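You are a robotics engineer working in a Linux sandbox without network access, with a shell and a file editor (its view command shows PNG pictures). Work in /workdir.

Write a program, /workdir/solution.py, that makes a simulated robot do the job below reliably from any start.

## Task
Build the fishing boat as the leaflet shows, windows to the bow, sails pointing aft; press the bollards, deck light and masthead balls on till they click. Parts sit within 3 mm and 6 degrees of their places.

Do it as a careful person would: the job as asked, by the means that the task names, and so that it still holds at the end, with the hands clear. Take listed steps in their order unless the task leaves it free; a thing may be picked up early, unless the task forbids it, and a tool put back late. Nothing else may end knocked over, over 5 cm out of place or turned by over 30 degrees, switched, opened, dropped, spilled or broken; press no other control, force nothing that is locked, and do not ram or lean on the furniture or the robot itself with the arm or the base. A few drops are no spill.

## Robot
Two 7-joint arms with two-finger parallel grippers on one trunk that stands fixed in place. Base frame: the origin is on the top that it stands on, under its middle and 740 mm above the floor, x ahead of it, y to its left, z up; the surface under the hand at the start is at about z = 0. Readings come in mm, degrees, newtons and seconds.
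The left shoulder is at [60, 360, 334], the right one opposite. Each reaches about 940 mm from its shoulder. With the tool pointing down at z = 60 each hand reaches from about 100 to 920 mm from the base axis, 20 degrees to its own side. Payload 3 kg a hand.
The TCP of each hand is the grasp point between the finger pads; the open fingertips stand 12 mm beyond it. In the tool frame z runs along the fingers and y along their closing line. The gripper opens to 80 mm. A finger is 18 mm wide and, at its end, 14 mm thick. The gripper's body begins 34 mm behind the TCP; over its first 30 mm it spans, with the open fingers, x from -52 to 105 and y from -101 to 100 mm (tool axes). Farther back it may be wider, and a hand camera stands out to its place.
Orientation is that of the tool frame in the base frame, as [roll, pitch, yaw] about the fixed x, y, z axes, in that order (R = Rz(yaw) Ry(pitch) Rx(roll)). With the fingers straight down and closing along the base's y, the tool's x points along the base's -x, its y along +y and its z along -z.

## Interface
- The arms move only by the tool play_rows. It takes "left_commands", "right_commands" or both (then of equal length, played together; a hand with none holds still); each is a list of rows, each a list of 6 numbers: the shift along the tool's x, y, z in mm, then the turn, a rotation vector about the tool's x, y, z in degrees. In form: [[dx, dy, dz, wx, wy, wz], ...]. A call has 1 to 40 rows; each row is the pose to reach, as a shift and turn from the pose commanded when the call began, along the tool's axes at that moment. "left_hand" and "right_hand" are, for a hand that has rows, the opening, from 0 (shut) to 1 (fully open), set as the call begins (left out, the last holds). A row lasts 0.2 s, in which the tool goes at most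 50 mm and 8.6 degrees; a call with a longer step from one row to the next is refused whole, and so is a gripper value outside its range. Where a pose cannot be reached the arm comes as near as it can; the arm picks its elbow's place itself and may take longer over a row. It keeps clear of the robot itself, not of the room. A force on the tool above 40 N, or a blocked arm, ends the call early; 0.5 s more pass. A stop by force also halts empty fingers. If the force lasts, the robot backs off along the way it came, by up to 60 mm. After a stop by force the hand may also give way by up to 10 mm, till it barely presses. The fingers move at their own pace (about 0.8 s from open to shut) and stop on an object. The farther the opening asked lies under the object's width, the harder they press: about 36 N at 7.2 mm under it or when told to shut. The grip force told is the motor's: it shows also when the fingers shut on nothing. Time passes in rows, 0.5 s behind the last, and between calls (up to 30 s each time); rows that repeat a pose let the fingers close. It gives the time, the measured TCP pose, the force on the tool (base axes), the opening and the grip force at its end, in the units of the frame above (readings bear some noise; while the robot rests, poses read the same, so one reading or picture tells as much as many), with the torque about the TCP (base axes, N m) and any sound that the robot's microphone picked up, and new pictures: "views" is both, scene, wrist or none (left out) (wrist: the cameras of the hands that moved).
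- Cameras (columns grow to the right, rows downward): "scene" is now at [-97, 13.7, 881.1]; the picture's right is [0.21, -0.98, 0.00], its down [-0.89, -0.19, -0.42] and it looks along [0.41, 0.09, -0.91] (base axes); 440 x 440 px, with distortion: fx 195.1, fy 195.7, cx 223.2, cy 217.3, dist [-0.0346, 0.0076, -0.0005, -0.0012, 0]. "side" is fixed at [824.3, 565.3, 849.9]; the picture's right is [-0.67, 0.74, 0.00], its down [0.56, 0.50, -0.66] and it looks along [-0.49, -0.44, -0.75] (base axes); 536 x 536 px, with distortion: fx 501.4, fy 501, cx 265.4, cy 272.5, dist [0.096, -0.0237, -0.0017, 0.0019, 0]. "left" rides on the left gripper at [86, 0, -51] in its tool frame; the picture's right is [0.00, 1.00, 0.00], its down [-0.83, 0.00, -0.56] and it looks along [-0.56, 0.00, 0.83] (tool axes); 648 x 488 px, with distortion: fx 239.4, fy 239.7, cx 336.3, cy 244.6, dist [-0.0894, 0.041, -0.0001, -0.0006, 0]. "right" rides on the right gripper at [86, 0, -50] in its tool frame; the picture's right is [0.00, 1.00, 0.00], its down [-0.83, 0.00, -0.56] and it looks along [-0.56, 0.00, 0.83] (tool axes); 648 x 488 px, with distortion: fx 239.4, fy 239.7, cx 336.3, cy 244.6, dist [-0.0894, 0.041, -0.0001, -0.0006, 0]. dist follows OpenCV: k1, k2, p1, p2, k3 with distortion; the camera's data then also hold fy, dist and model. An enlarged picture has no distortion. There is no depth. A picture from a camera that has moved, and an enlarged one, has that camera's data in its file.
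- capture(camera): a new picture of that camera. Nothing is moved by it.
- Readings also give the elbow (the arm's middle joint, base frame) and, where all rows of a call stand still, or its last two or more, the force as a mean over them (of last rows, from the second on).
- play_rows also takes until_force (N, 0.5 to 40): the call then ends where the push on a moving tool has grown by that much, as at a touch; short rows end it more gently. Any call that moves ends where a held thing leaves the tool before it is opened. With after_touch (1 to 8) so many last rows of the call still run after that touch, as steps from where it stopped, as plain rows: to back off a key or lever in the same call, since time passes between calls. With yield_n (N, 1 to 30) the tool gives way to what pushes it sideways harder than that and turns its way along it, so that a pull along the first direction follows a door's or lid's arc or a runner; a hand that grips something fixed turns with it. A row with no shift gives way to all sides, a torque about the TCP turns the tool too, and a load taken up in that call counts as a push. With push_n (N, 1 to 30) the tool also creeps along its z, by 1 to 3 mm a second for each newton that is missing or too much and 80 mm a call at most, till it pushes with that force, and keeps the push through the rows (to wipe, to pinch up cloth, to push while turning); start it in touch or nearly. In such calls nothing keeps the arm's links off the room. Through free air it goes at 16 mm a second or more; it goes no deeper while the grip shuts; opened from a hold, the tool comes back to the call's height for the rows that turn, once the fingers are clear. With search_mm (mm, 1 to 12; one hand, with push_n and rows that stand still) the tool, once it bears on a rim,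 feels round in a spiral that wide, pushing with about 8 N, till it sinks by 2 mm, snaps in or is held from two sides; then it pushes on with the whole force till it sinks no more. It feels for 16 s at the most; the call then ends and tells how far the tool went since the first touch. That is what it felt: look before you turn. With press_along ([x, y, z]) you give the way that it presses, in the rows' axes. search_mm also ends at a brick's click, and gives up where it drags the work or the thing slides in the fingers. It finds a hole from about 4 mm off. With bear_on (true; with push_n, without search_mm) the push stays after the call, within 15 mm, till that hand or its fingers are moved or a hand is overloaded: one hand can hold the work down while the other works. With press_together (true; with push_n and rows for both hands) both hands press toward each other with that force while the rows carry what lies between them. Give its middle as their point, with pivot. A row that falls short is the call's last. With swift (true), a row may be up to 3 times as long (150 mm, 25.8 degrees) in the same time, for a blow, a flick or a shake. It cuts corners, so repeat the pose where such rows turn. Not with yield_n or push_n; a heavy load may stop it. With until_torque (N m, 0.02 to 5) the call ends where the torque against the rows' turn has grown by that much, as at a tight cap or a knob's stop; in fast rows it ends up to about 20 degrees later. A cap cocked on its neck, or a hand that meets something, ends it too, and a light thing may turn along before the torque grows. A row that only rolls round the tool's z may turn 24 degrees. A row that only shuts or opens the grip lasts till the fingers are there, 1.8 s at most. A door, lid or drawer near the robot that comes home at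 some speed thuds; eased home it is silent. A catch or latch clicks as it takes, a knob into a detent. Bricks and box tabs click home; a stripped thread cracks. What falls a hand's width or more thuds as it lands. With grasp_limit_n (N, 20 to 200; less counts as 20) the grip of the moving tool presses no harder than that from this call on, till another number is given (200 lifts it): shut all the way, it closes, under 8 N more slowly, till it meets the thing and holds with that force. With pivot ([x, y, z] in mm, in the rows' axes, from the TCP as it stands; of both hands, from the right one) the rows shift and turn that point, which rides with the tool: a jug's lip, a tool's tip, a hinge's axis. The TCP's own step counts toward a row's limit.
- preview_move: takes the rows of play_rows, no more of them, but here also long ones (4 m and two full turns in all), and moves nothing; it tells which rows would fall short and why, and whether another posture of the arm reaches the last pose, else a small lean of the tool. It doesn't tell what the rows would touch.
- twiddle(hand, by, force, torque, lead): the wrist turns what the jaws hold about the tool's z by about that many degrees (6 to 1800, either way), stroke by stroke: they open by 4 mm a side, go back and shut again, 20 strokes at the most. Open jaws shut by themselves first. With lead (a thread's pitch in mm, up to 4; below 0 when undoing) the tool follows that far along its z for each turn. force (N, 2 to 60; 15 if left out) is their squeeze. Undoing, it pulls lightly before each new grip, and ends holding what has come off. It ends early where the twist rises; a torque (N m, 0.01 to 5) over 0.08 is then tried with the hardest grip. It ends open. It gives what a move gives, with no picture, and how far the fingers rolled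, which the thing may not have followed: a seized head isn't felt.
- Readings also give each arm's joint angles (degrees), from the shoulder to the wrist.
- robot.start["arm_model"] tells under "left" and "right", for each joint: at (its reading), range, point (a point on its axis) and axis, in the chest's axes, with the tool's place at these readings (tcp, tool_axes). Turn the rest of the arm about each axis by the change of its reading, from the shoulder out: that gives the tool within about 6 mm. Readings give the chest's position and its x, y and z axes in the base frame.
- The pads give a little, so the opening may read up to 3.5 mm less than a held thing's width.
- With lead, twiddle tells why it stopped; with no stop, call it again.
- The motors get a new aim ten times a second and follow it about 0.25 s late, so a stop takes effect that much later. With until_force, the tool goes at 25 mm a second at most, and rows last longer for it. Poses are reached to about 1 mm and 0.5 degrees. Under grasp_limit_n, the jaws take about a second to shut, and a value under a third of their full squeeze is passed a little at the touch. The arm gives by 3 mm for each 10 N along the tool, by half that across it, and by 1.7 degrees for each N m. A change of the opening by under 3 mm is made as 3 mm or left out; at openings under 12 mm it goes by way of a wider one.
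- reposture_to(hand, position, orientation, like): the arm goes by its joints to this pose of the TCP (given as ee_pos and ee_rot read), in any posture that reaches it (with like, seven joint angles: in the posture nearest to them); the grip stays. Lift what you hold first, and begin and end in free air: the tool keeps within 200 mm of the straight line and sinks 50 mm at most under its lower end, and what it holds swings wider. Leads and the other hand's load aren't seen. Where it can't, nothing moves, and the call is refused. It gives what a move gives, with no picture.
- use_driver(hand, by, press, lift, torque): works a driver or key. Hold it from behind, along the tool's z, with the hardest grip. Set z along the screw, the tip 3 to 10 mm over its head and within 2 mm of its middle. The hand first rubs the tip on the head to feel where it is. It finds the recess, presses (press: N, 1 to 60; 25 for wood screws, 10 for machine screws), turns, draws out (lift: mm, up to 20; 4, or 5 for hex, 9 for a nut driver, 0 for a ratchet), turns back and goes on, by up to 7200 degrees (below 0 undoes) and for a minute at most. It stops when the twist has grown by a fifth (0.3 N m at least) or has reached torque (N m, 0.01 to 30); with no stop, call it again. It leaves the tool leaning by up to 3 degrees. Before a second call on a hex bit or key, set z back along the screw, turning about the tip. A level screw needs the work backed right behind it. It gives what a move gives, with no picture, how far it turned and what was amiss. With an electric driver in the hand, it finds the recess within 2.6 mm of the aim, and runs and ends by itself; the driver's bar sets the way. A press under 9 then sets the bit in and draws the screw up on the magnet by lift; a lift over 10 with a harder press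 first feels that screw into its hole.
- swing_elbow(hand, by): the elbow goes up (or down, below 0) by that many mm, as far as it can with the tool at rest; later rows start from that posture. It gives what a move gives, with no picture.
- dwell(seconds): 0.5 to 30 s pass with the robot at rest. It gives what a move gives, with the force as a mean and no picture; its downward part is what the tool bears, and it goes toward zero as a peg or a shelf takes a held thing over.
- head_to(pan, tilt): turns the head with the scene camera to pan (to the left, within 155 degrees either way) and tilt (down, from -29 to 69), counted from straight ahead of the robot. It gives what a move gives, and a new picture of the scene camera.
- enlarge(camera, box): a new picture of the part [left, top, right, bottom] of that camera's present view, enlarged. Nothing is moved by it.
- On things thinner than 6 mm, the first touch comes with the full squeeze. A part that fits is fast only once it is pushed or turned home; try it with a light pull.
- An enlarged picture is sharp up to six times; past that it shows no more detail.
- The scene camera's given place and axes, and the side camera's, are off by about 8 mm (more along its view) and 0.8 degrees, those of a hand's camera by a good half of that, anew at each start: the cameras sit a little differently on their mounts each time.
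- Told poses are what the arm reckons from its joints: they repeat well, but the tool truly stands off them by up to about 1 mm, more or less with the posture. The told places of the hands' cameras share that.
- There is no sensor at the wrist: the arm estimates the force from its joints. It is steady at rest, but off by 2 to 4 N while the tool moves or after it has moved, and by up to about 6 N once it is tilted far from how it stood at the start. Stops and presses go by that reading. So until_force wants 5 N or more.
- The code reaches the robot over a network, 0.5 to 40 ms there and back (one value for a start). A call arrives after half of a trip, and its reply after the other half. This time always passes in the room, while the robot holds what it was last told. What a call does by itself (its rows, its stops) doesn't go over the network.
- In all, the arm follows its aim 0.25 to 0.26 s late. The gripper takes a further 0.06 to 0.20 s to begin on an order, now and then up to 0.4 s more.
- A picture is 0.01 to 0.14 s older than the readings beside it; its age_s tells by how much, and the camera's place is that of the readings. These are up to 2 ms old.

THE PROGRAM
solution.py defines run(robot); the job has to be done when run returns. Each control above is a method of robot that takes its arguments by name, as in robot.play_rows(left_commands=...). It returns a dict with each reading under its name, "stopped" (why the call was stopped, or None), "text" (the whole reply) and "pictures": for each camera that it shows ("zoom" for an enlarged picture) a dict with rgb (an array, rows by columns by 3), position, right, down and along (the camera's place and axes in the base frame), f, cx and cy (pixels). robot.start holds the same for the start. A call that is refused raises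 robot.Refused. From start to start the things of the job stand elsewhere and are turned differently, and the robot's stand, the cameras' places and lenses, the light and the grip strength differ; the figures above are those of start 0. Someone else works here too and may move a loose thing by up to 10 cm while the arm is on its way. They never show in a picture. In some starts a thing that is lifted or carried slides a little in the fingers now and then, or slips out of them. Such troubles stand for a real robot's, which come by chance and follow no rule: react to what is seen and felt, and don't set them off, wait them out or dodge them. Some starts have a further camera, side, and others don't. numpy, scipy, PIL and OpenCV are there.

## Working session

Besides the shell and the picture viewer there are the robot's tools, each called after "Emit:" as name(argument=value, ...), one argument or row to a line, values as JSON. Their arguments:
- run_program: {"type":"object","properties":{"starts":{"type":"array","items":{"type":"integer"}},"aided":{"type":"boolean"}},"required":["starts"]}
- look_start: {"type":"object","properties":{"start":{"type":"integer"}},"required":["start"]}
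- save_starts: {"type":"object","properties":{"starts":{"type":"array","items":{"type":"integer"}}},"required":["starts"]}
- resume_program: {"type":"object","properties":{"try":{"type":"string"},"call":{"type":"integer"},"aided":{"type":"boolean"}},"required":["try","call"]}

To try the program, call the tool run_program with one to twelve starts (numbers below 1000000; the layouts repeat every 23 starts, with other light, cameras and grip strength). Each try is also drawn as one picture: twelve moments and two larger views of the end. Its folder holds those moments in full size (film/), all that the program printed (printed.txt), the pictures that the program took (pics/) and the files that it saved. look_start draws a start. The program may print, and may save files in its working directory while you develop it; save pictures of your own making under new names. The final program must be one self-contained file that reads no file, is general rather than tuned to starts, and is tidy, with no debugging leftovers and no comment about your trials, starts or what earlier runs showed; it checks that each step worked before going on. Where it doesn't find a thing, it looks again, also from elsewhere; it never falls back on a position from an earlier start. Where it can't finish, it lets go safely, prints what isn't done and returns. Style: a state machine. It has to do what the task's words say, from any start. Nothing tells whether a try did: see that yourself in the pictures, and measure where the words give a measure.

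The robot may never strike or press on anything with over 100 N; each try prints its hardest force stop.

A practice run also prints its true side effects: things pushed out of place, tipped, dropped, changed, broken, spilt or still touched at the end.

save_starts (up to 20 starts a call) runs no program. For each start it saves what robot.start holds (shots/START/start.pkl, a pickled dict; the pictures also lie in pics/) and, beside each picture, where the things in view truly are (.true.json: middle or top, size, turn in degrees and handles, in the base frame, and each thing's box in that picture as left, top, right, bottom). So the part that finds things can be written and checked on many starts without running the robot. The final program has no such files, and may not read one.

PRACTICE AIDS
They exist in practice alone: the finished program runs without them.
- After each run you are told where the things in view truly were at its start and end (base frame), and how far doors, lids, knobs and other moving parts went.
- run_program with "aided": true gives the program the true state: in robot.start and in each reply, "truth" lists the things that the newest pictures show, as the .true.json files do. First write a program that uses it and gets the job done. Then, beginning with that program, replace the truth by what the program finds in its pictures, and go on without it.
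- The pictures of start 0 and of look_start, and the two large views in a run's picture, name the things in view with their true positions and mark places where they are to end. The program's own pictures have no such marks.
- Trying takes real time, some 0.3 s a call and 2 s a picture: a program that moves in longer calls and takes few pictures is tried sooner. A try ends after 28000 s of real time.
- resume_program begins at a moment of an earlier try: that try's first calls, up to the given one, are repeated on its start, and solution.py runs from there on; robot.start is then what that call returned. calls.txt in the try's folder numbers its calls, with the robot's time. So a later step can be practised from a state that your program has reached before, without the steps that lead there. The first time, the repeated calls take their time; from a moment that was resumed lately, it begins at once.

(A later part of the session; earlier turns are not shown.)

```bash
cd /workdir && cat src/c_vision.py; cat dev/p2.py dev/replay.py
```

```text
# ---------------------------------------------------------------- fitting shapes to pictures

FAINT_EDGE = 0.02
TABLE_GREEN = np.array([108.0, 126.0, 100.0])
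# Ranges of hue (degrees), saturation and brightness, in a picture balanced so that the table has the colour above.
PALETTE = {
    "table": [(58, 142, 0.08, 0.37, 0.12, 0.8)],
    "red": [(345, 11, 0.45, 1, 0.12, 1)],
    "orange": [(11, 29, 0.55, 1, 0.12, 1)],
    "gold": [(31, 60, 0.5, 1, 0.1, 1)],
    "wood": [(12, 50, 0.25, 1, 0.08, 1)],
    "moss": [(106, 145, 0.3, 1, 0.06, 0.55)],
    "green": [(112, 145, 0.42, 1, 0.1, 1)],
    "teal": [(150, 195, 0.35, 1, 0.06, 1)],
    "blue": [(200, 250, 0.4, 1, 0.08, 1)],
    "white": [(160, 58, 0, 0.36, 0.3, 1), (0, 359.9, 0, 0.08, 0.3, 1)],
    "black": [(0, 359.9, 0, 1, 0, 0.11), (160, 58, 0, 0.3, 0, 0.38), (0, 359.9, 0, 0.1, 0, 0.38)],
}


class View:
    """One picture with its camera. `told` is the camera's pose as reported, `pose` as calibrated."""

    def __init__(self, picture, correction=np.eye(4)):
        self.rgb = np.ascontiguousarray(picture["rgb"])
        self.size = np.array(self.rgb.shape[1::-1])
        axes = np.array([picture["right"], picture["down"], picture["along"]], float).T
        self.told = frame(picture["position"], rotation=Rotation.from_matrix(axes).as_matrix())
        self.pose = self.told @ correction
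        self.focal = np.array([picture["f"], picture.get("fy", picture["f"])], float)
        self.centre = np.array([picture["cx"], picture["cy"]], float) - 0.5
        self.dist = np.array(picture.get("dist", np.zeros(5)), float)
        self.robot = []         # (shape, pose) of the robot's own parts, which hide things
        self.screens = []       # the same for the things that may stand in front of a shape being fitted
        self.tool = None        # the pose of the hand that carries the camera
        self.green = TABLE_GREEN
        self._hsv, self._masks, self._tensors = None, {}, {}

    def balance(self, green):
        """Takes the picture's colour cast from the table, whose colour in it is about `green`."""
        some = self.rgb[::3, ::3].reshape(-1, 3)
        alike = some[np.ptp(np.log((some + 1.0) / green), axis=1) < 0.1]
        self.green = np.median(alike, 0) if len(alike) > 0.1 * len(some) else green
        even = cv2.GaussianBlur(self.rgb, (0, 0), 0.7) * (TABLE_GREEN / self.green / 255)
        self._hsv, self._masks = cv2.cvtColor(even.astype(np.float32), cv2.COLOR_RGB2HSV), {}
        return self

    def mask(self, *colours):
        """Which pixels have one of these colours."""
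        hue, saturation, brightness = self._hsv[..., 0], self._hsv[..., 1], np.minimum(self._hsv[..., 2], 1)
        for colour in set(colours) - set(self._masks):
            self._masks[colour] = np.any([
                ((hue - first) % 360 <= (last - first) % 360) & (saturation >= pale) & (saturation <= rich)
                & (brightness >= dark) & (brightness <= light)
                for first, last, pale, rich, dark, light in PALETTE[colour]], 0)
        return np.any([self._masks[colour] for colour in colours], 0)

    @property
    def eye(self):
        return self.pose[:3, 3]

    def pixels(self, points):
        """Pixels of points given in the camera's axes."""
        flat = points[..., :2] / np.maximum(points[..., 2:], 1e-3)
        return flat * self._bulge(flat) * self.focal + self.centre

    def _bulge(self, flat):
        r2 = np.minimum(np.sum(flat ** 2, -1, keepdims=True), 5.0)
        return 1 + r2 * (self.dist[0] + r2 * (self.dist[1] + r2 * self.dist[4]))

    def project(self, points):
        """Pixels of points given in the base frame."""
        return self.pixels(carry(inverse(self.pose), points))

    def rays(self, pixels):
        """Base-frame directions of pixels."""
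        seen = flat = (np.asarray(pixels, float) - self.centre) / self.focal
        for _ in range(8):
            flat = seen / self._bulge(flat)
        return np.concatenate([flat, np.ones_like(flat[..., :1])], -1) @ self.pose[:3, :3].T

    def ground(self, pixels, z=0.0):
        """Where the rays through the pixels come down to the height z; far away where they don't."""
        rays = self.rays(pixels)
        return self.eye + rays * (z - self.eye[2]) / np.minimum(rays[..., 2:], -1e-3)

    def within(self, pixels, border=0):
        return np.all((pixels >= border) & (pixels <= self.size - 1 - border), -1)

    def frames(self, points, border=0):
        """Which base-frame points lie in the picture."""
        return self.within(self.project(points), border) & ((points - self.eye) @ self.pose[:3, 2] > 20)

    def shows(self, points, screens=(), margin=0.0):
        """Which base-frame points lie in the picture, hidden neither by the robot nor by those screens."""
        shown = self.frames(points, 3)
        shown[shown] = ~screened(self.eye, points[shown], [*self.robot, *screens], margin)
        return shown

    def sample(self, image, points):
        """An image's values at base-frame points; a point outside the picture gets that of the border."""
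        pixels = np.clip(self.project(points).round(), 0, self.size - 1).astype(int)
        return image[pixels[..., 1], pixels[..., 0]]

    def contrast(self, pixels, normals, blur):
        """How sharply the colour changes across the given lines, less how much it changes along them."""
        if blur not in self._tensors:
            tones = cv2.GaussianBlur(np.log(self.rgb.astype(np.float32) + 40), (0, 0), blur)
            gx, gy = (cv2.Sobel(tones, cv2.CV_32F, *d, scale=blur / 8) for d in ((1, 0), (0, 1)))
            self._tensors[blur] = np.dstack([(gx * gx).sum(2), (gx * gy).sum(2), (gy * gy).sum(2)])
        t = cv2.remap(self._tensors[blur], pixels.astype(np.float32), None, cv2.INTER_LINEAR)
        nx, ny = normals[:, :1], normals[:, 1:]
        across = t[..., 0] * nx * nx + 2 * t[..., 1] * nx * ny + t[..., 2] * ny * ny
        return np.sqrt(np.maximum(across - 2 * (t[..., 0] + t[..., 2] - across), 0))


class Sight:
    """The visible edge points of a shape in one view. `relative` is the shape's pose in the camera's axes."""

    def __init__(self, view, shape, relative, limit=1200):
        eye = inverse(relative)[:3, 3]
        chosen = shape.outline(eye)
        seen = carry(relative, shape.points[chosen])
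        chosen = chosen[(seen[:, 2] > 20) & view.within(view.pixels(seen), 4)]
        chosen = chosen[::1 + len(chosen) // limit]
        chosen = chosen[~shape.hides(eye, shape.points[chosen])]
        placed = carry(view.pose @ relative, shape.points[chosen])
        self.view = view
        self.chosen = chosen[~screened(view.eye, placed, view.robot + view.screens, 0.4)]
        self.points = shape.points[self.chosen]
        self.pixels = self.at(relative)
        along = unit(view.pixels(carry(relative, self.points + 0.1 * shape.tangents[self.chosen])) - self.pixels)
        self.normals = along[:, ::-1] * [1, -1]

    def at(self, relative):
        return self.view.pixels(carry(relative, self.points))

    def edges(self, width):
        """For each point: how far along its normal the best edge lies, and how clear that edge is (0 to 1)."""
        offsets = span(width + 1, 0.5)
        probes = self.pixels[:, None] + offsets[:, None] * self.normals[:, None]
        strength = self.view.contrast(probes, self.normals, 1.0)
        left, mid, right = strength[:, :-2], strength[:, 1:-1], strength[:, 2:]
        clear = mid ** 2 / (mid ** 2 + FAINT_EDGE ** 2) * ((mid > left) & (mid >= right))
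        best = np.argmax(clear * np.sqrt(np.sqrt(mid)) * np.exp(-(offsets[1:-1] / width) ** 2), 1)
        left, mid, right, clear = (a[np.arange(len(best)), best] for a in (left, mid, right, clear))
        between = np.clip(0.25 * (left - right) / np.minimum(left - 2 * mid + right, -1e-9), -0.5, 0.5)
        return offsets[1:-1][best] + between, clear


def sweep(view, shape, colours, poses, reach):
    """Slides each pose over the table to where its silhouette has the colours and its surroundings have not.

    Returns (score, pose) for each, the best first. A score of 1 is a perfect match.
    """
    cell = min(shape.radius / 22, (shape.high - shape.low).min() / 6)
    middle = carry(poses[0], shape.middle)

    def cast(points):
        """Along the rays to the level of the middle, in cells from it."""
        rays = points.reshape(-1, 3) - view.eye
        return (view.eye + rays * (middle[2] - view.eye[2]) / np.minimum(rays[:, 2:], -1) - middle)[:, :2] / cell

    half = min(int(max(np.abs(cast(carry(pose, shape.corners))).max() for pose in poses)) + 6, 120)
    far = math.ceil(reach / cell)
    steps = span(half + far, 1) * cell
    points = middle + grid(steps, steps, [0.0])
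    coloured = view.sample(view.mask(*colours), points)
    coloured[coloured] = view.shows(points[coloured], view.screens)
    image = coloured.reshape(len(steps), -1)
    found = []
    for pose in poses:
        inside = np.zeros((2 * half + 1, 2 * half + 1), np.uint8)
        for rings in shape.solids:
            corners = np.round(8 * (cast(carry(pose, rings))[:, ::-1] + half)).astype(np.int32)
            cv2.fillConvexPoly(inside, cv2.convexHull(corners), 1, shift=3)
        around = cv2.dilate(inside, cv2.getStructuringElement(cv2.MORPH_ELLIPSE, (9, 9))) - inside
        template = inside / max(inside.sum(), 1) - around / max(around.sum(), 1)
        scores = cv2.matchTemplate(image.astype(np.float32), template.astype(np.float32), cv2.TM_CCORR)
        best = np.array(np.unravel_index(scores.argmax(), scores.shape))
        found.append((float(scores.max()), shifted(pose, [*((best - far) * cell), 0])))
    return sorted(found, key=lambda match: -match[0])


def search(view, shape, poses, shifts, blur=2.0):
    """The pose, out of `poses` each moved by each of `shifts`, whose edges match the picture best."""
    best, best_score = poses[0], -1.0
    to_camera = inverse(view.pose)
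    moves = shifts @ to_camera[:3, :3].T
    for pose in poses:
        sight = Sight(view, shape, to_camera @ pose, 400)
        if len(sight.points) < 10:
            continue
        probes = view.pixels(carry(to_camera @ pose, sight.points)[:, None] + moves)
        strength = view.contrast(probes, sight.normals, blur)
        scores = (strength / (strength + 3 * FAINT_EDGE)).sum(0) / (len(sight.points) + 10)
        if scores.max() > best_score:
            best, best_score = shifted(pose, shifts[scores.argmax()]), scores.max()
    return best, best_score


def fit(pairs, relatives, spread, widths=(8, 5, 3, 2, 2), start=None):
    """Adjusts parameters until shapes lie on the pictures' edges.

    pairs: (view, shape); relatives(x): each shape's pose in its camera's axes; spread: how far from zero each
    parameter is expected. Returns the parameters and the share of edge points that were found in place.
    """
    spread = np.asarray(spread, float)
    x = np.zeros(len(spread)) if start is None else np.array(start, float)
    share = 0.0
    for width in widths:
        sights = [Sight(view, shape, relative) for (view, shape), relative in zip(pairs, relatives(x))]
        used = [k for k, sight in enumerate(sights) if len(sight.points)]
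        if sum(len(sight.points) for sight in sights) < 12:
            return x, 0.0
        offset, clear = (np.concatenate(c) for c in zip(*(sights[k].edges(width) for k in used)))

        def moved(y):
            poses = relatives(y)
            return np.concatenate([np.sum((sights[k].at(poses[k]) - sights[k].pixels) * sights[k].normals, 1)
                                   for k in used])

        slope = np.stack([moved(x + step) / 0.01 for step in 0.01 * np.eye(len(x))], 1)
        change = np.zeros(len(x))
        for _ in range(5):
            miss = offset - slope @ change
            weight = 0.05 * clear / (1 + (miss / (0.4 * width)) ** 2) ** 2
            change = np.linalg.solve((slope.T * weight) @ slope + np.diag(spread ** -2),
                                     (slope.T * weight) @ offset - x / spread ** 2)
        x = x + change
        share = float(np.mean((np.abs(offset - slope @ change) < 1.3) * clear))
    return x, share


def refine(views, shape, pose, spread, widths=(8, 5, 3, 2, 2), about=(0, 0, 0)):
    """Fits a shape's pose to the views; spread: shift along, and turn about, the base axes at `about`."""
    pivot = frame(carry(pose, about))

    def moved(x):
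        return pivot @ nudge(x) @ inverse(pivot) @ pose

    x, share = fit([(view, shape) for view in views],
                   lambda y: [inverse(view.pose) @ moved(y) for view in views],
                   np.maximum(spread, 1e-3), widths)
    return moved(x), share

import sys; A=sys.argv[1:]; sys.argv=['x']; exec(open('/workdir/dev/replay.py').read().split("if __name__")[0])
import io
LOG=io.StringIO()
class R: n=0
REC=R
def offline(n,only=None):
    d=json.loads(open(rundir(n)+'/snaps.jsonl').readline())
    r=Fake(n); b=Builder(r); restore(b.world,d); W=b.world
    for h in b.hands.values(): W.postures[h.arm]=np.array(d['hands'][h.name]['q']); W.openings[h.arm]=80
    tries=0; b.scout.bare[:]=True
    while b.todo:
        t0=time.time()
        part=W.parts[b.step]; T=None
        if not only or only in b.step.name:
            for p,tg in b.ways_on():
                T=b.planner.transfer(p,tg)
                if T: part=p; break
        lift=b.planner.lift(part)
        if T or not only or only in b.step.name:
            dt=time.time()-t0; msg=''
            if T:
                h=b.hands[T.pick.arm]; o=W.other(h.arm)
                t0=time.time()
                r0=find_route(W,o,T.idle,b.hands[o].spheres()); W.postures[o]=T.idle
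                W.openings[h.arm]=T.width+PICK_PLAY
                r1=find_route(W,h.arm,T.pick.posture,h.spheres())
                q=T.pick.posture
                for P in [T.pick.pose@frame([0,0,-35]),T.pick.pose,shifted(T.pick.pose,lift/2*UP),shifted(T.pick.pose,lift*UP)]: q=h.arm.follow(q,P[None])[0]
                W.postures[h.arm]=q; h.load=part; h.grip=T.grip; part.parent=None; h.stand(P); W.openings[h.arm]=T.width
                r2=find_route(W,h.arm,T.place.posture,h.spheres(),[part]); h.load=None
                W.postures[h.arm]=T.place.posture
                for P in [T.place.pose,T.place.pose@frame([0,0,-35]),T.place.pose@frame([0,0,-70])]:
                    q=h.arm.follow(W.postures[h.arm],P[None])[0]
                    if np.isfinite(q).all(): W.postures[h.arm]=q
                msg=' '.join('NOROUTE' if x is None else str(len(x)) for x in (r0,r1,r2))+' %.1fs'%(time.time()-t0)
            if VERB or not T or T.targets.aside or 'NOR' in msg or T.cost>16 or dt>8: _print(n,b.step.name[:14].ljust(14),tr(T) if VERB else tr(T).split(' q ')[0],'%.1fs'%dt,msg)
        if T and T.targets.aside and tries<4: part.put(T.targets.poses[T.place.index]); tries+=1; continue
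        tries=0; W.parts[b.step].put(W.hull.pose@frame(b.step.seat),W.hull); b.todo.pop(0)
VERB=0
if __name__=='__main__':
    only=None
    for a in A:
        if a=='v': VERB=1
        elif a[0].isalpha(): only=a
        else: offline(a,only)
import sys,pickle,glob
sys.path.insert(0,'/workdir')
import build, cv2
from mont import mont
exec(compile(build.text(['/workdir/dev/tail.py']),'/workdir/dev/_all.py','exec')); open('/workdir/dev/_all.py','w').write(build.text(['/workdir/dev/tail.py']))
exec('def draw'+open('/workdir/dev/lib.py').read().split('def draw')[1])
def rundir(n):
    a,b=(str(n).split('_')+['*'])[:2]
    return glob.glob(f'/workdir/runs/{int(a):03d}_start{b}')[0]
@functools.cache
def picmap(n):
    files=sorted((f for f in glob.glob(rundir(n)+'/pics/*.png')),key=lambda f:int(f.split('/')[-1].split('_')[0]))
    first=[f for f in files if f.split('/')[-1].startswith('000_')]; files=[f for f in files if f not in first]
    ks=[c[0] for c in calls_of(n)[1:] if isinstance(c[3],dict) and c[3]['pictures']]
    return dict(zip(ks[::-1],files[::-1])) if len(files)>=len(ks) else dict(zip(ks,files))
def calls_of(n):
    f=open(rundir(n)+'/calls.pkl','rb'); out=[]
    while True:
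        try: out.append(pickle.load(f))
        except EOFError: return out
def with_pics(n,k,r):
    r=dict(r); r['pictures']={c:dict(p,rgb=cv2.imread(picmap(n)[k] if k else f'{rundir(n)}/pics/000_{c}.png')[:,:,::-1].copy()) for c,p in r['pictures'].items()}; return r
class End(BaseException): pass
class Fake:
    offline=1
    class Refused(Exception): pass
    def __init__(s,n,upto=10**9):
        s.run=n; s.c=calls_of(n); s.i=0; s.start=with_pics(n,0,s.c[0][3]); s.upto=upto
    def __getattr__(s,name):
        def call(**k):
            s.i+=1
            if s.i>=len(s.c) or s.c[s.i][0]>s.upto: raise End('end of record')
            n,nm,kk,r=s.c[s.i]
            if nm!=name: raise End(f'diverged at {n}: {name} instead of {nm}')
            if isinstance(r,str): raise s.Refused(r)
            return with_pics(s.run,n,r)
        return call
def replay(n,upto=10**9):
    try: run(Fake(n,upto))
    except End as e: print(e)
    return B
if __name__=='__main__': replay(sys.argv[1],*map(int,sys.argv[2:]))
```

```bash
cd /workdir && cat > dev/pr4.py <<'E'
import sys; sys.argv=['x']; exec(open('/workdir/dev/replay.py').read().split("if __name__")[0])
import re
st=with_pics(19,0,calls_of(19)[0][3]); W=World(st); arms={a.name:a for a in W.arms}
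o=pickle.load(open('runs/019_start11/probe.pkl','rb'))
for h,c,way,az,tilt,roll,op,poses,post,text in o:
    m=re.findall(r'row (\d+): ([^;]*); short by ([\d.]+) mm',text)[0]
    k=int(m[0])-1; u=frame(yaw=way)[:3,0]
    P=shifted(poses[k],float(m[2])*u)
    sp=arms[h].hand_spheres(op); C=carry(P,sp[:,1:4])
    d=np.linalg.norm(C[:,:2]-c,axis=1)-sp[:,4]
    i=np.argsort(d)[:1]
    base=W.bases[arms['right']] if c[0] else W.fixtures[2]
    dd=base.shape.distance(carry(inverse(base.pose),C),np.full(len(C),200.))-sp[:,4]; j=dd.argmin()
    print(h[0],c,way,az,tilt,roll,int(op),m[1][-9:],'tcp d %.0f'%np.linalg.norm(P[:2,3]-c),'| cyl %.0f'%d[i[0]],sp[i[0],1:5],'z %.0f'%C[i[0],2],'| model %.0f'%dd[j],sp[j,1:4],'z %.0f'%C[j,2])
E
python3 dev/pr4.py
```

```text
Traceback (most recent call last):
  File "/workdir/dev/pr4.py", line 3, in <module>
    st=with_pics(19,0,calls_of(19)[0][3]); W=World(st); arms={a.name:a for a in W.arms}
                      ~~~~~~~~^^^^
  File "<string>", line 17, in calls_of
FileNotFoundError: [Errno 2] No such file or directory: '/workdir/runs/019_start11/calls.pkl'
```

```bash
cd /workdir && sed -i "s/st=with_pics(19,0,calls_of(19)\[0\]\[3\])/st=pickle.load(open('shots\/11\/start.pkl','rb'))/" dev/pr4.py && python3 dev/pr4.py
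```

```text
r (60, -360) 0 -45 40 0 30 ot's body tcp d 139 | cyl 95 [ 87.  -4. -55.  21.] z 120 | model 33 [ 87.  -4. -55.] z 120
r (60, -360) 0 -45 58 0 30 ot's body tcp d 119 | cyl 90 [  6.  -26.2   9.    3. ] z 22 | model 18 [  6.  -26.2   9. ] z 22
r (60, -360) 0 0 40 0 30 ot's body tcp d 144 | cyl 92 [ 87.   4. -55.  21.] z 120 | model 30 [ 87.  -4. -55.] z 120
r (60, -360) 0 0 58 0 30 ot's body tcp d 110 | cyl 90 [ 87.   4. -55.  21.] z 125 | model 25 [  6.  -18.2   9. ] z 22
r (60, -360) 0 45 58 0 30 ot's body tcp d 122 | cyl 93 [ 6.  26.2  9.   3. ] z 22 | model 21 [ 6.  26.2  9. ] z 22
r (60, -360) 75 -45 58 0 30 ot's body tcp d 124 | cyl 95 [  6.  -26.2   9.    3. ] z 22 | model 19 [  6.  -18.2   9. ] z 22
r (60, -360) 75 0 40 0 30 ot's body tcp d 146 | cyl 94 [ 87.   4. -55.  21.] z 120 | model 30 [ 87.   4. -55.] z 120
r (60, -360) 75 0 58 0 30 ot's body tcp d 114 | cyl 94 [ 87.   4. -55.  21.] z 125 | model 5 [ 6.  18.2  9. ] z 22
r (60, -360) 0 -25 55 -15 30 ot's body tcp d 127 | cyl 93 [ 87.  -4. -55.  21.] z 123 | model 28 [  6.  -26.2   9. ] z 18
r (60, -360) 0 -25 55 15 30 ot's body tcp d 114 | cyl 93 [ 87.  -4. -55.  21.] z 124 | model 25 [  6.  -26.2   9. ] z 26
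r (60, -360) 0 25 55 -15 30 ot's body tcp d 113 | cyl 92 [ 87.   4. -55.  21.] z 124 | model 24 [ 6.  26.2  9. ] z 26
r (60, -360) 0 25 55 15 30 ot's body tcp d 128 | cyl 94 [ 87.   4. -55.  21.] z 123 | model 29 [ 6.  26.2  9. ] z 18
l (60, -360) 15 0 -22 0 30 ot's body tcp d 134 | cyl 101 [-40.  -0. -60.  18.] z 93 | model 34 [-42.  -0. -50.] z 84
l (60, -360) 15 0 0 0 30 other arm tcp d 170 | cyl 112 [-40.  -0. -60.  18.] z 82 | model 43 [-40.  -0. -60.] z 82
l (60, -360) 15 0 25 0 30 ot's body tcp d 174 | cyl 97 [ 87.  -4. -55.  21.] z 109 | model 33 [ 87.  -4. -55.] z 109
l (60, -360) 15 0 58 0 30 ot's body tcp d 113 | cyl 93 [ 87.  -4. -55.  21.] z 125 | model 28 [ 6.  18.2  9. ] z 22
l (60, -360) 15 45 -22 0 30 ot's body tcp d 150 | cyl 105 [-10. -93. -42.   8.] z 65 | model 35 [-10. -93. -42.] z 65
l (60, -360) 15 45 0 0 30 other arm tcp d 170 | cyl 103 [  0. -81. -76.  23.] z 98 | model 35 [-10. -93. -42.] z 64
l (60, -360) 15 45 25 0 30 ot's body tcp d 149 | cyl 92 [ 87.   4. -55.  21.] z 109 | model 28 [ 87.   4. -55.] z 109
l (60, -360) 15 45 58 0 30 ot's body tcp d 123 | cyl 94 [ 6.  26.2  9.   3. ] z 22 | model 22 [ 6.  26.2  9. ] z 22
l (60, -360) 75 0 -22 0 30 ot's body tcp d 135 | cyl 102 [-40.  -0. -60.  18.] z 93 | model 25 [-42.  -0. -50.] z 84
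l (60, -360) 75 0 0 0 30 ot's body tcp d 157 | cyl 99 [-40.  -0. -60.  18.] z 82 | model 21 [-40.  -0. -60.] z 82
l (60, -360) 75 0 25 0 30 ot's body tcp d 173 | cyl 96 [ 87.   4. -55.  21.] z 109 | model 25 [ 87.   4. -55.] z 109
l (60, -360) 75 0 58 0 30 ot's body tcp d 113 | cyl 93 [ 87.   4. -55.  21.] z 125 | model 4 [ 6.  18.2  9. ] z 22
l (60, -360) 75 45 -22 0 30 ot's body tcp d 148 | cyl 104 [-10. -93. -42.   8.] z 65 | model 19 [-10. -93. -42.] z 65
l (60, -360) 75 45 0 0 30 ot's body tcp d 164 | cyl 98 [  0. -81. -76.  23.] z 98 | model 20 [-10. -93. -42.] z 64
l (60, -360) 75 45 25 0 30 ot's body tcp d 154 | cyl 97 [ 87.   4. -55.  21.] z 109 | model 27 [ 10.  93. -42.] z 64
l (60, -360) 60 90 0 0 30 ot's body tcp d 208 | cyl 104 [  0. -81. -76.  23.] z 98 | model 33 [ 10. -93. -42.] z 64
l (60, -360) 75 0 58 0 79 ot's body tcp d 114 | cyl 94 [ 87.  -4. -55.  21.] z 125 | model 11 [ 6.  42.9  9. ] z 22
l (0, 0) 0 0 -22 0 30 ot's body tcp d 65 | cyl 32 [-40.  -0. -60.  18.] z 93 | model -12 [-40.  -0. -72.] z 104
l (0, 0) 0 0 0 0 30 ot's body tcp d 86 | cyl 28 [-40.  -0. -60.  18.] z 82 | model -15 [-40.  -0. -60.] z 82
l (0, 0) 0 0 25 0 30 ot's body tcp d 84 | cyl 8 [ 87.  -4. -55.  21.] z 109 | model -19 [ 87.  -4. -55.] z 109
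l (0, 0) 0 0 58 0 30 ot's body tcp d 58 | cyl 38 [ 87.  -4. -55.  21.] z 125 | model -6 [ 87.  -4. -55.] z 125
```

```bash
cd /workdir && cat dev/near.py | head -30; python3 dev/near.py 2>&1 | cut -c1-260 | head -40; cat dev/p3.py
```

```text
import json,glob,numpy as np
for s in range(23):
    T={}
    for f in sorted(glob.glob(f'/workdir/shots/{s}/pics/*.true.json')):
        for t in json.load(open(f))['things']: T[(t['name'],tuple(t['centre']))]=t
    T=list(T.values()); h=[t for t in T if t['name']=='boat hull'][0]
    out=[]
    for t in T:
        c=np.array(t['centre'][:2])
        db=min(np.linalg.norm(c-[60,y]) for y in(360,-360)); dp=np.linalg.norm(c)
        a=np.radians(h['yaw']); l=(c-h['centre'][:2])@[[np.cos(a),-np.sin(a)],[np.sin(a),np.cos(a)]]
        tag=[f'base{db:.0f}']*int(db<200)+[f'pole{dp:.0f}']*int(dp<150)+[f'hull{abs(l[1])-57:.0f}']*int(t is not h and abs(l[0])<190 and abs(l[1])<57+60)
        if tag: out.append(f"{t['name'].split()[-1]}({c[0]:.0f},{c[1]:.0f}) {' '.join(tag)}")
    print(s,'hull',h['centre'][:2],h['yaw'],'|','; '.join(out))
0 hull [285.0, 40.0] -90.0 | load(105,-67) pole125
1 hull [330.0, 69.0] 89.0 | wheelhouse(243,-348) base183; smokestack(441,-44) hull56
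2 hull [282.0, 99.0] -88.0 | deckhouse(138,-198) base180; load(393,-54) hull49; collar(215,336) base157
3 hull [288.0, 55.0] -90.0 | deckhouse(217,-316) base163; roof(95,-175) base188; lamp(176,403) base124; light(81,43) pole92
4 hull [223.0, 17.0] -103.0 | wheelhouse(18,-147) pole148; lamp(169,243) base160; load(250,-388) base192; collar(236,397) base180; light(166,-383) base108
5 hull [304.0, 110.0] -93.0 | deckhouse(130,-29) pole133; lamp(198,187) hull53
6 hull [287.0, 90.0] -90.0 | roof(46,-187) base174; lamp(190,363) base130
7 hull [285.0, 40.0] -90.0 | deckhouse(150,-214) base172; wheelhouse(97,-18) pole99; lamp(172,104) hull56; lamp(156,272) base130; sail(257,386) base199
8 hull [274.0, 70.0] -87.0 | wheelhouse(72,-192) base168; load(165,25) hull54; bollard(377,86) hull47
9 hull [272.0, 96.0] -88.0 | wheelhouse(41,-188) base173; drum(144,-209) base173; collar(171,358) base111
10 hull [285.0, -111.0] -90.0 | roof(90,-233) base130
11 hull [258.0, 48.0] -89.0 | drum(155,-72) hull48
12 hull [295.0, 3.0] -88.0 | deckhouse(48,-111) pole121; lamp(95,75) pole121; load(173,-277) base140; light(216,-397) base160
13 hull [285.0, -10.0] -90.0 | roof(399,-114) hull57; lamp(114,-28) pole117; lamp(221,343) base162; load(235,-312) base181; drum(58,-113) pole127
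14 hull [278.0, 78.0] 91.0 | wheelhouse(143,-235) base150; lamp(385,103) hull50; smokestack(385,-42) hull48; collar(117,225) base147
15 hull [268.0, 93.0] -96.0 | deckhouse(209,-266) base176; lamp(378,45) hull57; smokestack(72,-52) pole89; light(63,-109) pole126
16 hull [285.0, -10.0] -90.0 | collar(145,10) pole145; light(185,-471) base167
17 hull [234.0, 77.0] -87.0 | lamp(348,67) hull56; lamp(139,-4) pole139 hull42; drum(110,-92) pole143; sail(214,366) base154
18 hull [195.0, 75.0] 62.0 | load(97,-201) base163
19 hull [285.0, -11.0] -90.0 | deckhouse(143,10) pole143; wheelhouse(218,-324) base162; bollard(387,-80) hull45
20 hull [256.0, -40.0] -95.0 | deckhouse(136,-500) base159; smokestack(239,-286) base194
21 hull [285.0, -10.0] -90.0 | roof(188,-298) base142; smokestack(377,-106) hull35; collar(206,262) base176; light(195,-186) hull33
22 hull [170.0, -77.0] -74.0 | deckhouse(252,-377) base193
import sys; A=sys.argv[1:]; sys.argv=['x']; exec(open('/workdir/dev/p2.py').read().split("VERB=0")[0].replace("A=sys.argv[1:]; ",""))
def setup(n,name):
    d=json.loads(open(rundir(n)+'/snaps.jsonl').readline())
    b=Builder(Fake(n)); restore(b.world,d); W=b.world
    for h in b.hands.values(): W.postures[h.arm]=np.array(d['hands'][h.name]['q']); W.openings[h.arm]=80
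    b.scout.bare[:]=True
    while name not in b.step.name: W.parts[b.step].put(W.hull.pose@frame(b.step.seat),W.hull); b.todo.pop(0)
    return b
def why(b):
    W=b.world; P=b.planner; part=W.parts[b.step]
    _print(b.step.name,pp(part.pose),'hull',pp(W.hull.pose),'table',W.table.ravel(),'near',[(s.name[:9],round(gap(p.pose,part.pose))) for s,p in W.parts.items() if p is not part and gap(p.pose,part.pose)<110])
    for arm in W.arms:
        by={}
        for cost,grip,width,tools in P.grips(part.kind,part.pose):
            key=int(round(slant(tools[0])))*int(np.sign(tools[0][2,0]+1e-6)); e=by.setdefault(key,np.zeros(6,int))
            e[0]+=len(tools); tools=tools[W.hand_room(arm,tools,width+PICK_PLAY,[part])>=0]; e[1]+=len(tools)
            if not len(tools): continue
            lines=[-APPROACH*tools[:,:3,2],np.tile(35*UP,(len(tools),1))]
            tools=tools[np.isfinite(P.hand_costs(arm,tools,lines,width+PICK_PLAY,[part]))]; e[2]+=len(tools)
            if not len(tools): continue
            i,q=arm.postures(tools); q=q[arm.slack(q)>5]; e[3]+=len(q)
            if not len(q): continue
            q=q[::1+len(q)//300]; sp=arm.spheres[arm.spheres[:,4]>15]
            e[4]+=max((W.arm_room(arm,q,sp,[part],idle)>=0).sum() for idle in P.rests(W.other(arm))[::3])
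            e[5]+=any(P.reach(arm,tools,np.zeros(len(tools)),[-APPROACH*tools[:,:3,2],35*UP],width+PICK_PLAY,[part],idle) is not None for idle in P.rests(W.other(arm))[::3])
        _print('  ',arm.name,' '.join(f'{k}:{",".join(map(str,v))}' for k,v in sorted(by.items()) if v[1]))
if __name__=='__main__':
    for a in A:
        n,name=a.split(':'); why(setup(n,name))
```

```bash
cd /workdir && cat dev/ref.py; python3 dev/ref.py 10 30 2>&1 | cut -c1-230 | tail -62
```

```text
import sys; A=sys.argv[1:]; sys.argv=['x']; exec(open('/workdir/dev/replay.py').read().split("if __name__")[0])
rows=[]
for d in sorted(glob.glob('/workdir/runs/*/calls.pkl')):
    n=d.split('/')[-2].replace('_start','_')
    if int(n.split('_')[0])<int(A[0]): continue
    C=calls_of(n)
    if 'arm_model' not in C[0][3]: continue
    W=World(C[0][3]); last=C[0][3]
    for k,name,kw,r in C[1:]:
        if name=='reposture_to':
            arm=[a for a in W.arms if a.name==kw['hand']][0]; o=W.other(arm)
            q0=np.array(last[arm.name+'_joint angles']); q1=np.array(kw['like']); qo=np.array(last[o.name+'_joint angles'])
            line=np.linspace(q0,q1,15); sp=arm.spheres
            c=arm.centres(line,sp); tcp=arm.links(line)[1][:,6]
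            dv=tcp-tcp[0]; u=unit(tcp[-1]-tcp[0]); dev=np.linalg.norm(dv-np.clip(dv@u,0,np.linalg.norm(dv[-1]))[:,None]*u,axis=1).max(); sink=min(tcp[0,2],tcp[-1,2])-tcp[:,2].min()
            def dist(th):
                pts=carry(inverse(th.pose),c.reshape(-1,3)); dd=th.shape._tree.query(pts)[0].reshape(c.shape[:2])-sp[:,4]; dd[:,sp[:,0]<1]=999; return dd
            pole=dist(W.fixtures[2]); head=dist(W.head); ob=dist(W.bases[o]); own=dist(W.bases[arm]); own[:,sp[:,0]<4]=999
            oth=separation(c,sp[:,4],o.centres(qo,o.spheres),o.spheres[:,4]).min(2)
            up=sp[:,0]<3; wr=(sp[:,0]>4)|((sp[:,0]==4)&(sp[:,3]>-100))
            slf=separation(c[:,wr],sp[wr,4],c[:,up],sp[up,4]).min(2)
            f=lambda x:(x.min(),x[-1].min(),sp[np.unravel_index(x.argmin(),x.shape)[1],0] if x.shape[1]==len(sp) else 0)
            got=None if isinstance(r,str) else np.abs(np.array(r[arm.name+'_joint angles'])-q1).max()
            rows.append((n,k,arm.name[0],isinstance(r,str),f(pole),f(head),f(oth),f(own),f(slf),dev,sink,arm.slack(q1),got,q0,q1,tcp[-1]))
        if isinstance(r,dict) and 'left_joint angles' in r: last=r
def line(x): return '%s %d %s %s pole %.0f/%.0f(%d) head %.0f/%.0f(%d) oth %.0f/%.0f(%d) own %.0f/%.0f self %.0f/%.0f dev %.0f sink %.0f slack %.0f got %s'%(x[0],x[1],x[2],'REF' if x[3] else 'ok ',*x[4],*x[5],*x[6],*x[7][:2],*x[8][:2],x[9],x[10],x[11],x[12] if x[12] is None else round(x[12]))+f' {np.round(x[13]).astype(int).tolist()} {np.round(x[14]).astype(int).tolist()} {np.round(x[15]).astype(int).tolist()}'.replace(', ',',')
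_print(len(rows))
for x in rows:
    if x[3]: _print(line(x))
ok=[x for x in rows if not x[3]]
for name,key in (('pole',lambda x:x[4][0]),('head',lambda x:x[5][0]),('oth',lambda x:x[6][0]),('own',lambda x:x[7][0]),('self',lambda x:x[8][0]),('dev',lambda x:-x[9]),('got',lambda x:-x[12])):
    _print(name)
    for x in sorted(ok,key=key)[:int(A[1])]: _print(line(x))
dev
010_0 59 l ok  pole 80/206(4) head 102/271(4) oth 89/448(6) own 383/439 self 202/202 dev 136 sink 0 slack 50 got 1 [45,3,28,131,15,47,-97] [5,6,-9,124,-21,42,-109] [638,427,269]
011_19 56 r ok  pole 137/207(2) head 178/271(2) oth 25/450(6) own 459/459 self 199/210 dev 114 sink 12 slack 61 got 1 [49,54,44,67,-34,61,-10] [13,12,-2,113,1,58,11] [634,-240,261]
010_5 105 r ok  pole 160/214(2) head 160/279(2) oth 433/448(2) own 228/445 self 121/202 dev 97 sink 0 slack 52 got 5 [-44,-38,-2,161,-3,75,-5] [0,8,7,122,-22,40,-117] [657,-308,269]
013_0 90 r ok  pole 212/235(1) head 246/246(2) oth 448/458(1) own 342/342 self 204/204 dev 91 sink 0 slack 37 got 2 [13,15,9,106,-2,77,3] [-27,-18,-14,137,-14,74,-77] [334,-647,320]
010_5 169 r ok  pole 210/210(2) head 210/210(2) oth 298/298(4) own 389/452 self 207/207 dev 82 sink 0 slack 36 got 1 [-16,-11,1,142,-4,46,-172] [33,10,10,121,-5,31,-173] [517,68,269]
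010_5 160 r ok  pole 199/219(2) head 201/277(2) oth 170/449(4) own 543/543 self 206/207 dev 81 sink 0 slack 81 got 5 [33,19,22,54,-8,78,-52] [-10,4,10,93,-8,92,0] [610,-385,467]
013_0 57 l ok  pole 116/210(2) head 136/209(2) oth 120/419(4) own 486/488 self 203/203 dev 80 sink 0 slack 40 got 2 [61,35,5,82,-13,47,-148] [35,-11,-11,119,-19,78,-169] [525,224,408]
013_1 288 r ok  pole 35/35(6) head 211/211(2) oth 98/98(5) own 270/270 self 147/147 dev 73 sink 0 slack 31 got 1 [6,3,29,117,-3,32,-77] [23,25,52,143,-43,28,-144] [130,92,84]
013_1 66 l ok  pole 190/229(2) head 179/262(4) oth 448/458(1) own 370/370 self 208/208 dev 73 sink 0 slack 46 got 3 [1,-45,0,105,0,120,-44] [-27,-2,12,128,-4,71,-13] [494,490,269]
013_1 68 l ok  pole 191/207(2) head 177/177(4) oth 448/448(1) own 370/557 self 208/210 dev 72 sink 0 slack 54 got 1 [-24,-2,9,128,-4,71,-13] [0,-45,0,105,0,120,-45] [274,360,672]
011_19 53 r ok  pole 194/207(2) head 190/232(2) oth 361/361(4) own 255/460 self 168/203 dev 72 sink 0 slack 64 got 3 [-18,-28,1,154,2,72,2] [15,13,24,110,-17,67,-3] [534,-38,270]
010_5 96 r ok  pole 119/212(2) head 150/266(2) oth 113/451(6) own 475/475 self 211/211 dev 71 sink 0 slack 67 got 1 [59,40,9,70,11,79,63] [14,11,4,107,4,75,27] [585,-171,299]
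010_5 138 l ok  pole 60/201(2) head 124/194(2) oth 48/266(4) own 480/563 self 211/211 dev 71 sink 0 slack 79 got 3 [71,47,5,65,6,60,-48] [35,1,3,85,3,90,-47] [501,4,558]
013_0 49 l ok  pole 105/105(2) head 108/108(2) oth 64/64(4) own 452/473 self 202/207 dev 70 sink 0 slack 44 got 3 [53,-7,-29,128,-23,52,-179] [72,21,-1,105,-5,36,-165] [288,-297,269]
013_9 60 l ok  pole 207/208(1) head 177/193(4) oth 286/286(4) own 485/485 self 210/210 dev 69 sink 0 slack 60 got 0 [0,-45,0,105,0,120,-45] [25,-7,13,114,2,75,20] [459,33,418]
010_5 155 r ok  pole 44/44(2) head 149/149(2) oth 22/22(6) own 474/474 self 210/210 dev 68 sink 0 slack 42 got 1 [27,24,10,84,0,78,-54] [72,56,13,48,1,74,-81] [184,425,235]
013_0 58 l ok  pole 204/205(1) head 207/289(2) oth 419/449(4) own 254/254 self 78/78 dev 68 sink 0 slack 18 got 1 [33,-10,-9,119,-19,78,-169] [9,-57,-27,156,-25,109,-189] [205,486,343]
011_13 73 r ok  pole 73/73(2) head 133/133(2) oth 80/80(4) own 482/482 self 212/214 dev 68 sink 0 slack 53 got 2 [33,0,3,85,5,92,-59] [70,46,2,65,11,65,-73] [281,385,235]
010_2 50 r ok  pole 56/56(2) head 118/118(2) oth 48/48(6) own 491/491 self 209/209 dev 68 sink 0 slack 54 got 1 [35,0,3,83,-1,98,-34] [75,45,0,61,-1,77,-25] [262,365,261]
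013_0 73 l ok  pole 202/202(2) head 170/170(4) oth 448/448(1) own 398/557 self 210/210 dev 68 sink 0 slack 54 got 1 [7,3,-10,122,6,72,15] [0,-45,0,105,0,120,-45] [274,360,672]
011_13 86 l ok  pole 209/211(1) head 189/201(4) oth 272/272(4) own 457/457 self 209/212 dev 67 sink 0 slack 59 got 1 [2,-45,0,105,0,120,-44] [26,-8,15,115,5,84,-1] [408,37,402]
011_13 76 r ok  pole 207/215(2) head 207/291(2) oth 249/449(4) own 460/460 self 209/209 dev 67 sink 0 slack 63 got 3 [38,16,2,83,2,79,-38] [-10,6,0,111,-2,79,-29] [576,-456,319]
010_5 139 l ok  pole 201/203(2) head 166/166(4) oth 267/448(4) own 557/557 self 210/210 dev 67 sink 0 slack 54 got 1 [38,1,-1,85,3,90,-47] [0,-45,0,105,0,120,-45] [274,360,672]
013_0 233 l ok  pole 203/214(2) head 170/209(4) oth 299/299(4) own 438/438 self 209/213 dev 67 sink 0 slack 52 got 1 [0,-45,0,105,0,120,-45] [40,-15,-1,122,9,79,-97] [390,47,414]
010_5 65 r ok  pole 210/210(2) head 191/208(4) oth 234/234(4) own 553/553 self 205/205 dev 67 sink 0 slack 84 got 2 [1,-45,0,105,0,120,-45] [24,2,20,90,-13,89,-39] [494,1,517]
011_19 45 r ok  pole 188/195(2) head 179/191(4) oth 448/452(1) own 255/255 self 168/168 dev 65 sink 0 slack 20 got 1 [1,-45,0,105,0,120,-44] [-17,-28,1,154,2,72,3] [353,-441,269]
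013_9 61 l ok  pole 100/100(6) head 144/144(2) oth 50/50(4) own 388/388 self 210/211 dev 65 sink 0 slack 34 got 1 [25,-7,13,114,2,75,20] [51,30,26,122,4,31,85] [163,-205,84]
013_9 58 r ok  pole 66/218(2) head 106/206(2) oth 51/270(6) own 493/565 self 209/209 dev 64 sink 0 slack 82 got 6 [74,40,0,70,-1,73,-25] [37,-3,0,88,-1,96,-35] [481,-44,560]
010_5 66 r ok  pole 147/147(2) head 177/177(2) oth 36/36(6) own 473/473 self 201/201 dev 64 sink 0 slack 51 got 0 [22,2,22,90,-13,89,-39] [47,48,41,75,-25,58,-33] [236,386,235]
011_13 87 l ok  pole 64/64(6) head 145/145(2) oth 49/49(4) own 334/334 self 211/214 dev 64 sink 0 slack 48 got 1 [25,-8,15,115,5,84,-1] [51,28,30,126,10,48,42] [88,-130,78]
got
013_9 10 r ok  pole 100/100(4) head 134/134(4) oth 132/153(6) own 356/367 self 207/207 dev 3 sink 1 slack 40 got 19 [62,4,-2,129,18,57,48] [43,1,24,134,-6,53,-29] [256,79,225]
010_6 10 r ok  pole 113/113(4) head 147/147(4) oth 139/166(6) own 361/372 self 206/206 dev 1 sink 1 slack 41 got 19 [27,2,36,132,5,52,39] [46,2,19,133,-9,50,-49] [284,80,225]
010_11 10 r ok  pole 104/104(4) head 146/147(4) oth 147/185(6) own 330/342 self 206/206 dev 1 sink 0 slack 35 got 14 [54,-4,9,140,10,48,55] [69,-4,-4,139,-9,49,-49] [270,51,225]
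011_19 169 r ok  pole 131/208(4) head 197/219(2) oth 269/406(4) own 238/281 self 167/205 dev 15 sink 0 slack 22 got 12 [52,-9,2,160,-2,30,-34] [23,2,0,152,-1,26,-39] [447,-193,129]
010_1 13 r ok  pole 151/151(4) head 178/178(4) oth 191/195(6) own 363/381 self 206/211 dev 3 sink 1 slack 24 got 12 [37,2,21,132,-8,52,-36] [23,-2,34,141,3,33,-185] [334,63,225]
010_6 13 r ok  pole 108/108(4) head 147/148(4) oth 138/143(6) own 359/379 self 206/210 dev 3 sink 2 slack 32 got 10 [27,2,38,133,-10,51,-48] [38,-2,26,141,1,33,-177] [284,88,225]
010_7 10 r ok  pole 132/132(4) head 165/165(4) oth 180/199(6) own 337/345 self 206/206 dev 1 sink 0 slack 36 got 10 [38,-3,19,138,10,49,51] [65,-3,-4,138,-9,49,-53] [304,40,225]
010_2 7 r ok  pole 130/130(4) head 151/151(4) oth 140/140(6) own 399/399 self 211/213 dev 39 sink 0 slack 45 got 10 [34,-20,-2,117,4,86,-3] [70,4,-6,129,8,53,39] [271,103,225]
010_9 13 r ok  pole 89/89(4) head 133/136(4) oth 113/119(6) own 356/376 self 207/209 dev 2 sink 1 slack 32 got 10 [61,2,6,132,-6,53,-29] [49,-3,18,142,0,33,-173] [257,96,225]
010_1 10 r ok  pole 158/158(4) head 182/182(4) oth 190/195(6) own 364/388 self 207/207 dev 1 sink 1 slack 42 got 10 [22,2,34,132,7,50,52] [47,2,11,132,-7,52,-37] [332,53,225]
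013_0 69 l ok  pole 35/206(4) head 55/191(4) oth 48/332(6) own 368/382 self 216/216 dev 32 sink 0 slack 45 got 10 [70,-6,9,136,25,49,83] [37,-2,1,129,15,61,49] [419,28,268]
013_9 7 r ok  pole 166/166(4) head 178/178(4) oth 170/170(6) own 371/371 self 214/218 dev 36 sink 0 slack 45 got 10 [35,-20,-5,117,10,89,1] [71,4,-12,129,19,58,47] [278,84,223]
010_8 10 r ok  pole 117/117(4) head 150/150(4) oth 137/165(6) own 360/372 self 206/206 dev 2 sink 2 slack 41 got 10 [88,1,-26,134,10,50,55] [41,2,23,133,-9,50,-49] [285,79,225]
010_9 10 r ok  pole 99/99(4) head 132/132(4) oth 112/147(6) own 360/373 self 207/207 dev 0 sink 0 slack 42 got 10 [62,2,4,132,4,54,23] [71,2,-4,132,-5,53,-29] [255,87,225]
010_6 91 r ok  pole 210/210(1) head 251/251(2) oth 448/450(1) own 428/466 self 203/203 dev 10 sink 0 slack 53 got 9 [-23,7,10,120,-1,56,8] [13,3,-4,121,-19,46,-119] [647,-298,317]
010_8 13 r ok  pole 112/112(4) head 149/150(4) oth 136/141(6) own 360/379 self 206/210 dev 3 sink 1 slack 32 got 9 [51,1,13,133,-9,50,-49] [41,-2,23,141,1,33,-177] [285,88,225]
010_9 7 r ok  pole 113/113(4) head 138/138(4) oth 114/114(6) own 368/368 self 211/211 dev 39 sink 0 slack 42 got 9 [35,-22,-2,119,3,86,-11] [71,2,-5,132,5,53,23] [251,88,225]
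013_9 263 r ok  pole 60/91(6) head 179/193(2) oth 199/329(6) own 75/75 self 60/60 dev 11 sink 2 slack 5 got 9 [69,6,-17,147,-120,-10,-137] [65,3,-19,157,-159,-28,-186] [157,-171,123]
010_10 29 l ok  pole 140/140(4) head 161/161(4) oth 147/147(6) own 407/407 self 211/212 dev 40 sink 0 slack 47 got 9 [30,-20,1,116,3,86,-3] [61,6,2,127,7,53,39] [281,-107,225]
013_1 115 r ok  pole 45/157(6) head 180/199(4) oth 193/299(6) own 196/196 self 151/151 dev 7 sink 0 slack 10 got 8 [64,1,5,162,-1,11,37] [44,-3,3,164,1,19,18] [301,-97,111]
010_2 10 r ok  pole 119/119(4) head 145/145(4) oth 119/128(6) own 378/382 self 209/209 dev 1 sink 0 slack 46 got 8 [60,4,4,129,7,52,40] [66,5,0,128,-2,55,-13] [275,100,225]
010_8 7 r ok  pole 137/137(4) head 157/157(4) oth 163/163(6) own 366/366 self 212/214 dev 36 sink 0 slack 40 got 8 [47,-22,-16,119,6,84,5] [96,1,-34,134,10,50,55] [277,83,225]
010_5 58 l ok  pole 204/207(1) head 199/199(2) oth 380/380(4) own 399/399 self 209/213 dev 34 sink 0 slack 46 got 8 [-2,12,-3,110,-1,76,-5] [33,1,0,128,8,60,-53] [460,73,254]
013_1 78 r ok  pole 147/211(4) head 209/223(2) oth 265/399(6) own 196/196 self 143/143 dev 18 sink 0 slack 8 got 7 [65,-13,-13,160,4,29,75] [22,1,2,166,0,13,54] [374,-221,87]
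010_9 42 l ok  pole 104/104(4) head 130/130(4) oth 80/80(6) own 256/445 self 132/208 dev 28 sink 0 slack 40 got 7 [55,-31,-4,169,-2,34,-188] [74,6,-6,126,-4,30,-169] [288,-197,269]
010_5 188 r ok  pole 220/230(1) head 219/307(2) oth 450/456(1) own 401/401 self 205/205 dev 20 sink 0 slack 49 got 7 [-11,-22,0,115,-7,94,-41] [-24,2,0,125,-13,68,-37] [493,-589,269]
013_1 87 r ok  pole 209/209(2) head 203/203(2) oth 334/334(4) own 181/471 self 147/208 dev 43 sink 0 slack 53 got 7 [30,9,-5,165,5,6,51] [45,4,-6,121,-3,40,4] [530,24,321]
010_4 49 r ok  pole 91/214(2) head 117/202(2) oth 54/270(6) own 498/565 self 211/211 dev 57 sink 0 slack 76 got 7 [67,37,6,72,6,86,32] [34,-4,3,88,3,103,-7] [449,-54,556]
010_10 35 l ok  pole 92/92(4) head 149/158(4) oth 131/141(6) own 336/336 self 206/208 dev 6 sink 3 slack 26 got 7 [66,5,-1,128,-8,51,-49] [56,-4,8,148,-3,18,-173] [274,-89,223]
010_1 52 r ok  pole 86/216(2) head 128/208(2) oth 81/285(6) own 492/565 self 214/214 dev 61 sink 0 slack 80 got 7 [69,42,0,67,19,72,84] [35,-2,0,86,9,96,19] [478,-28,566]
```

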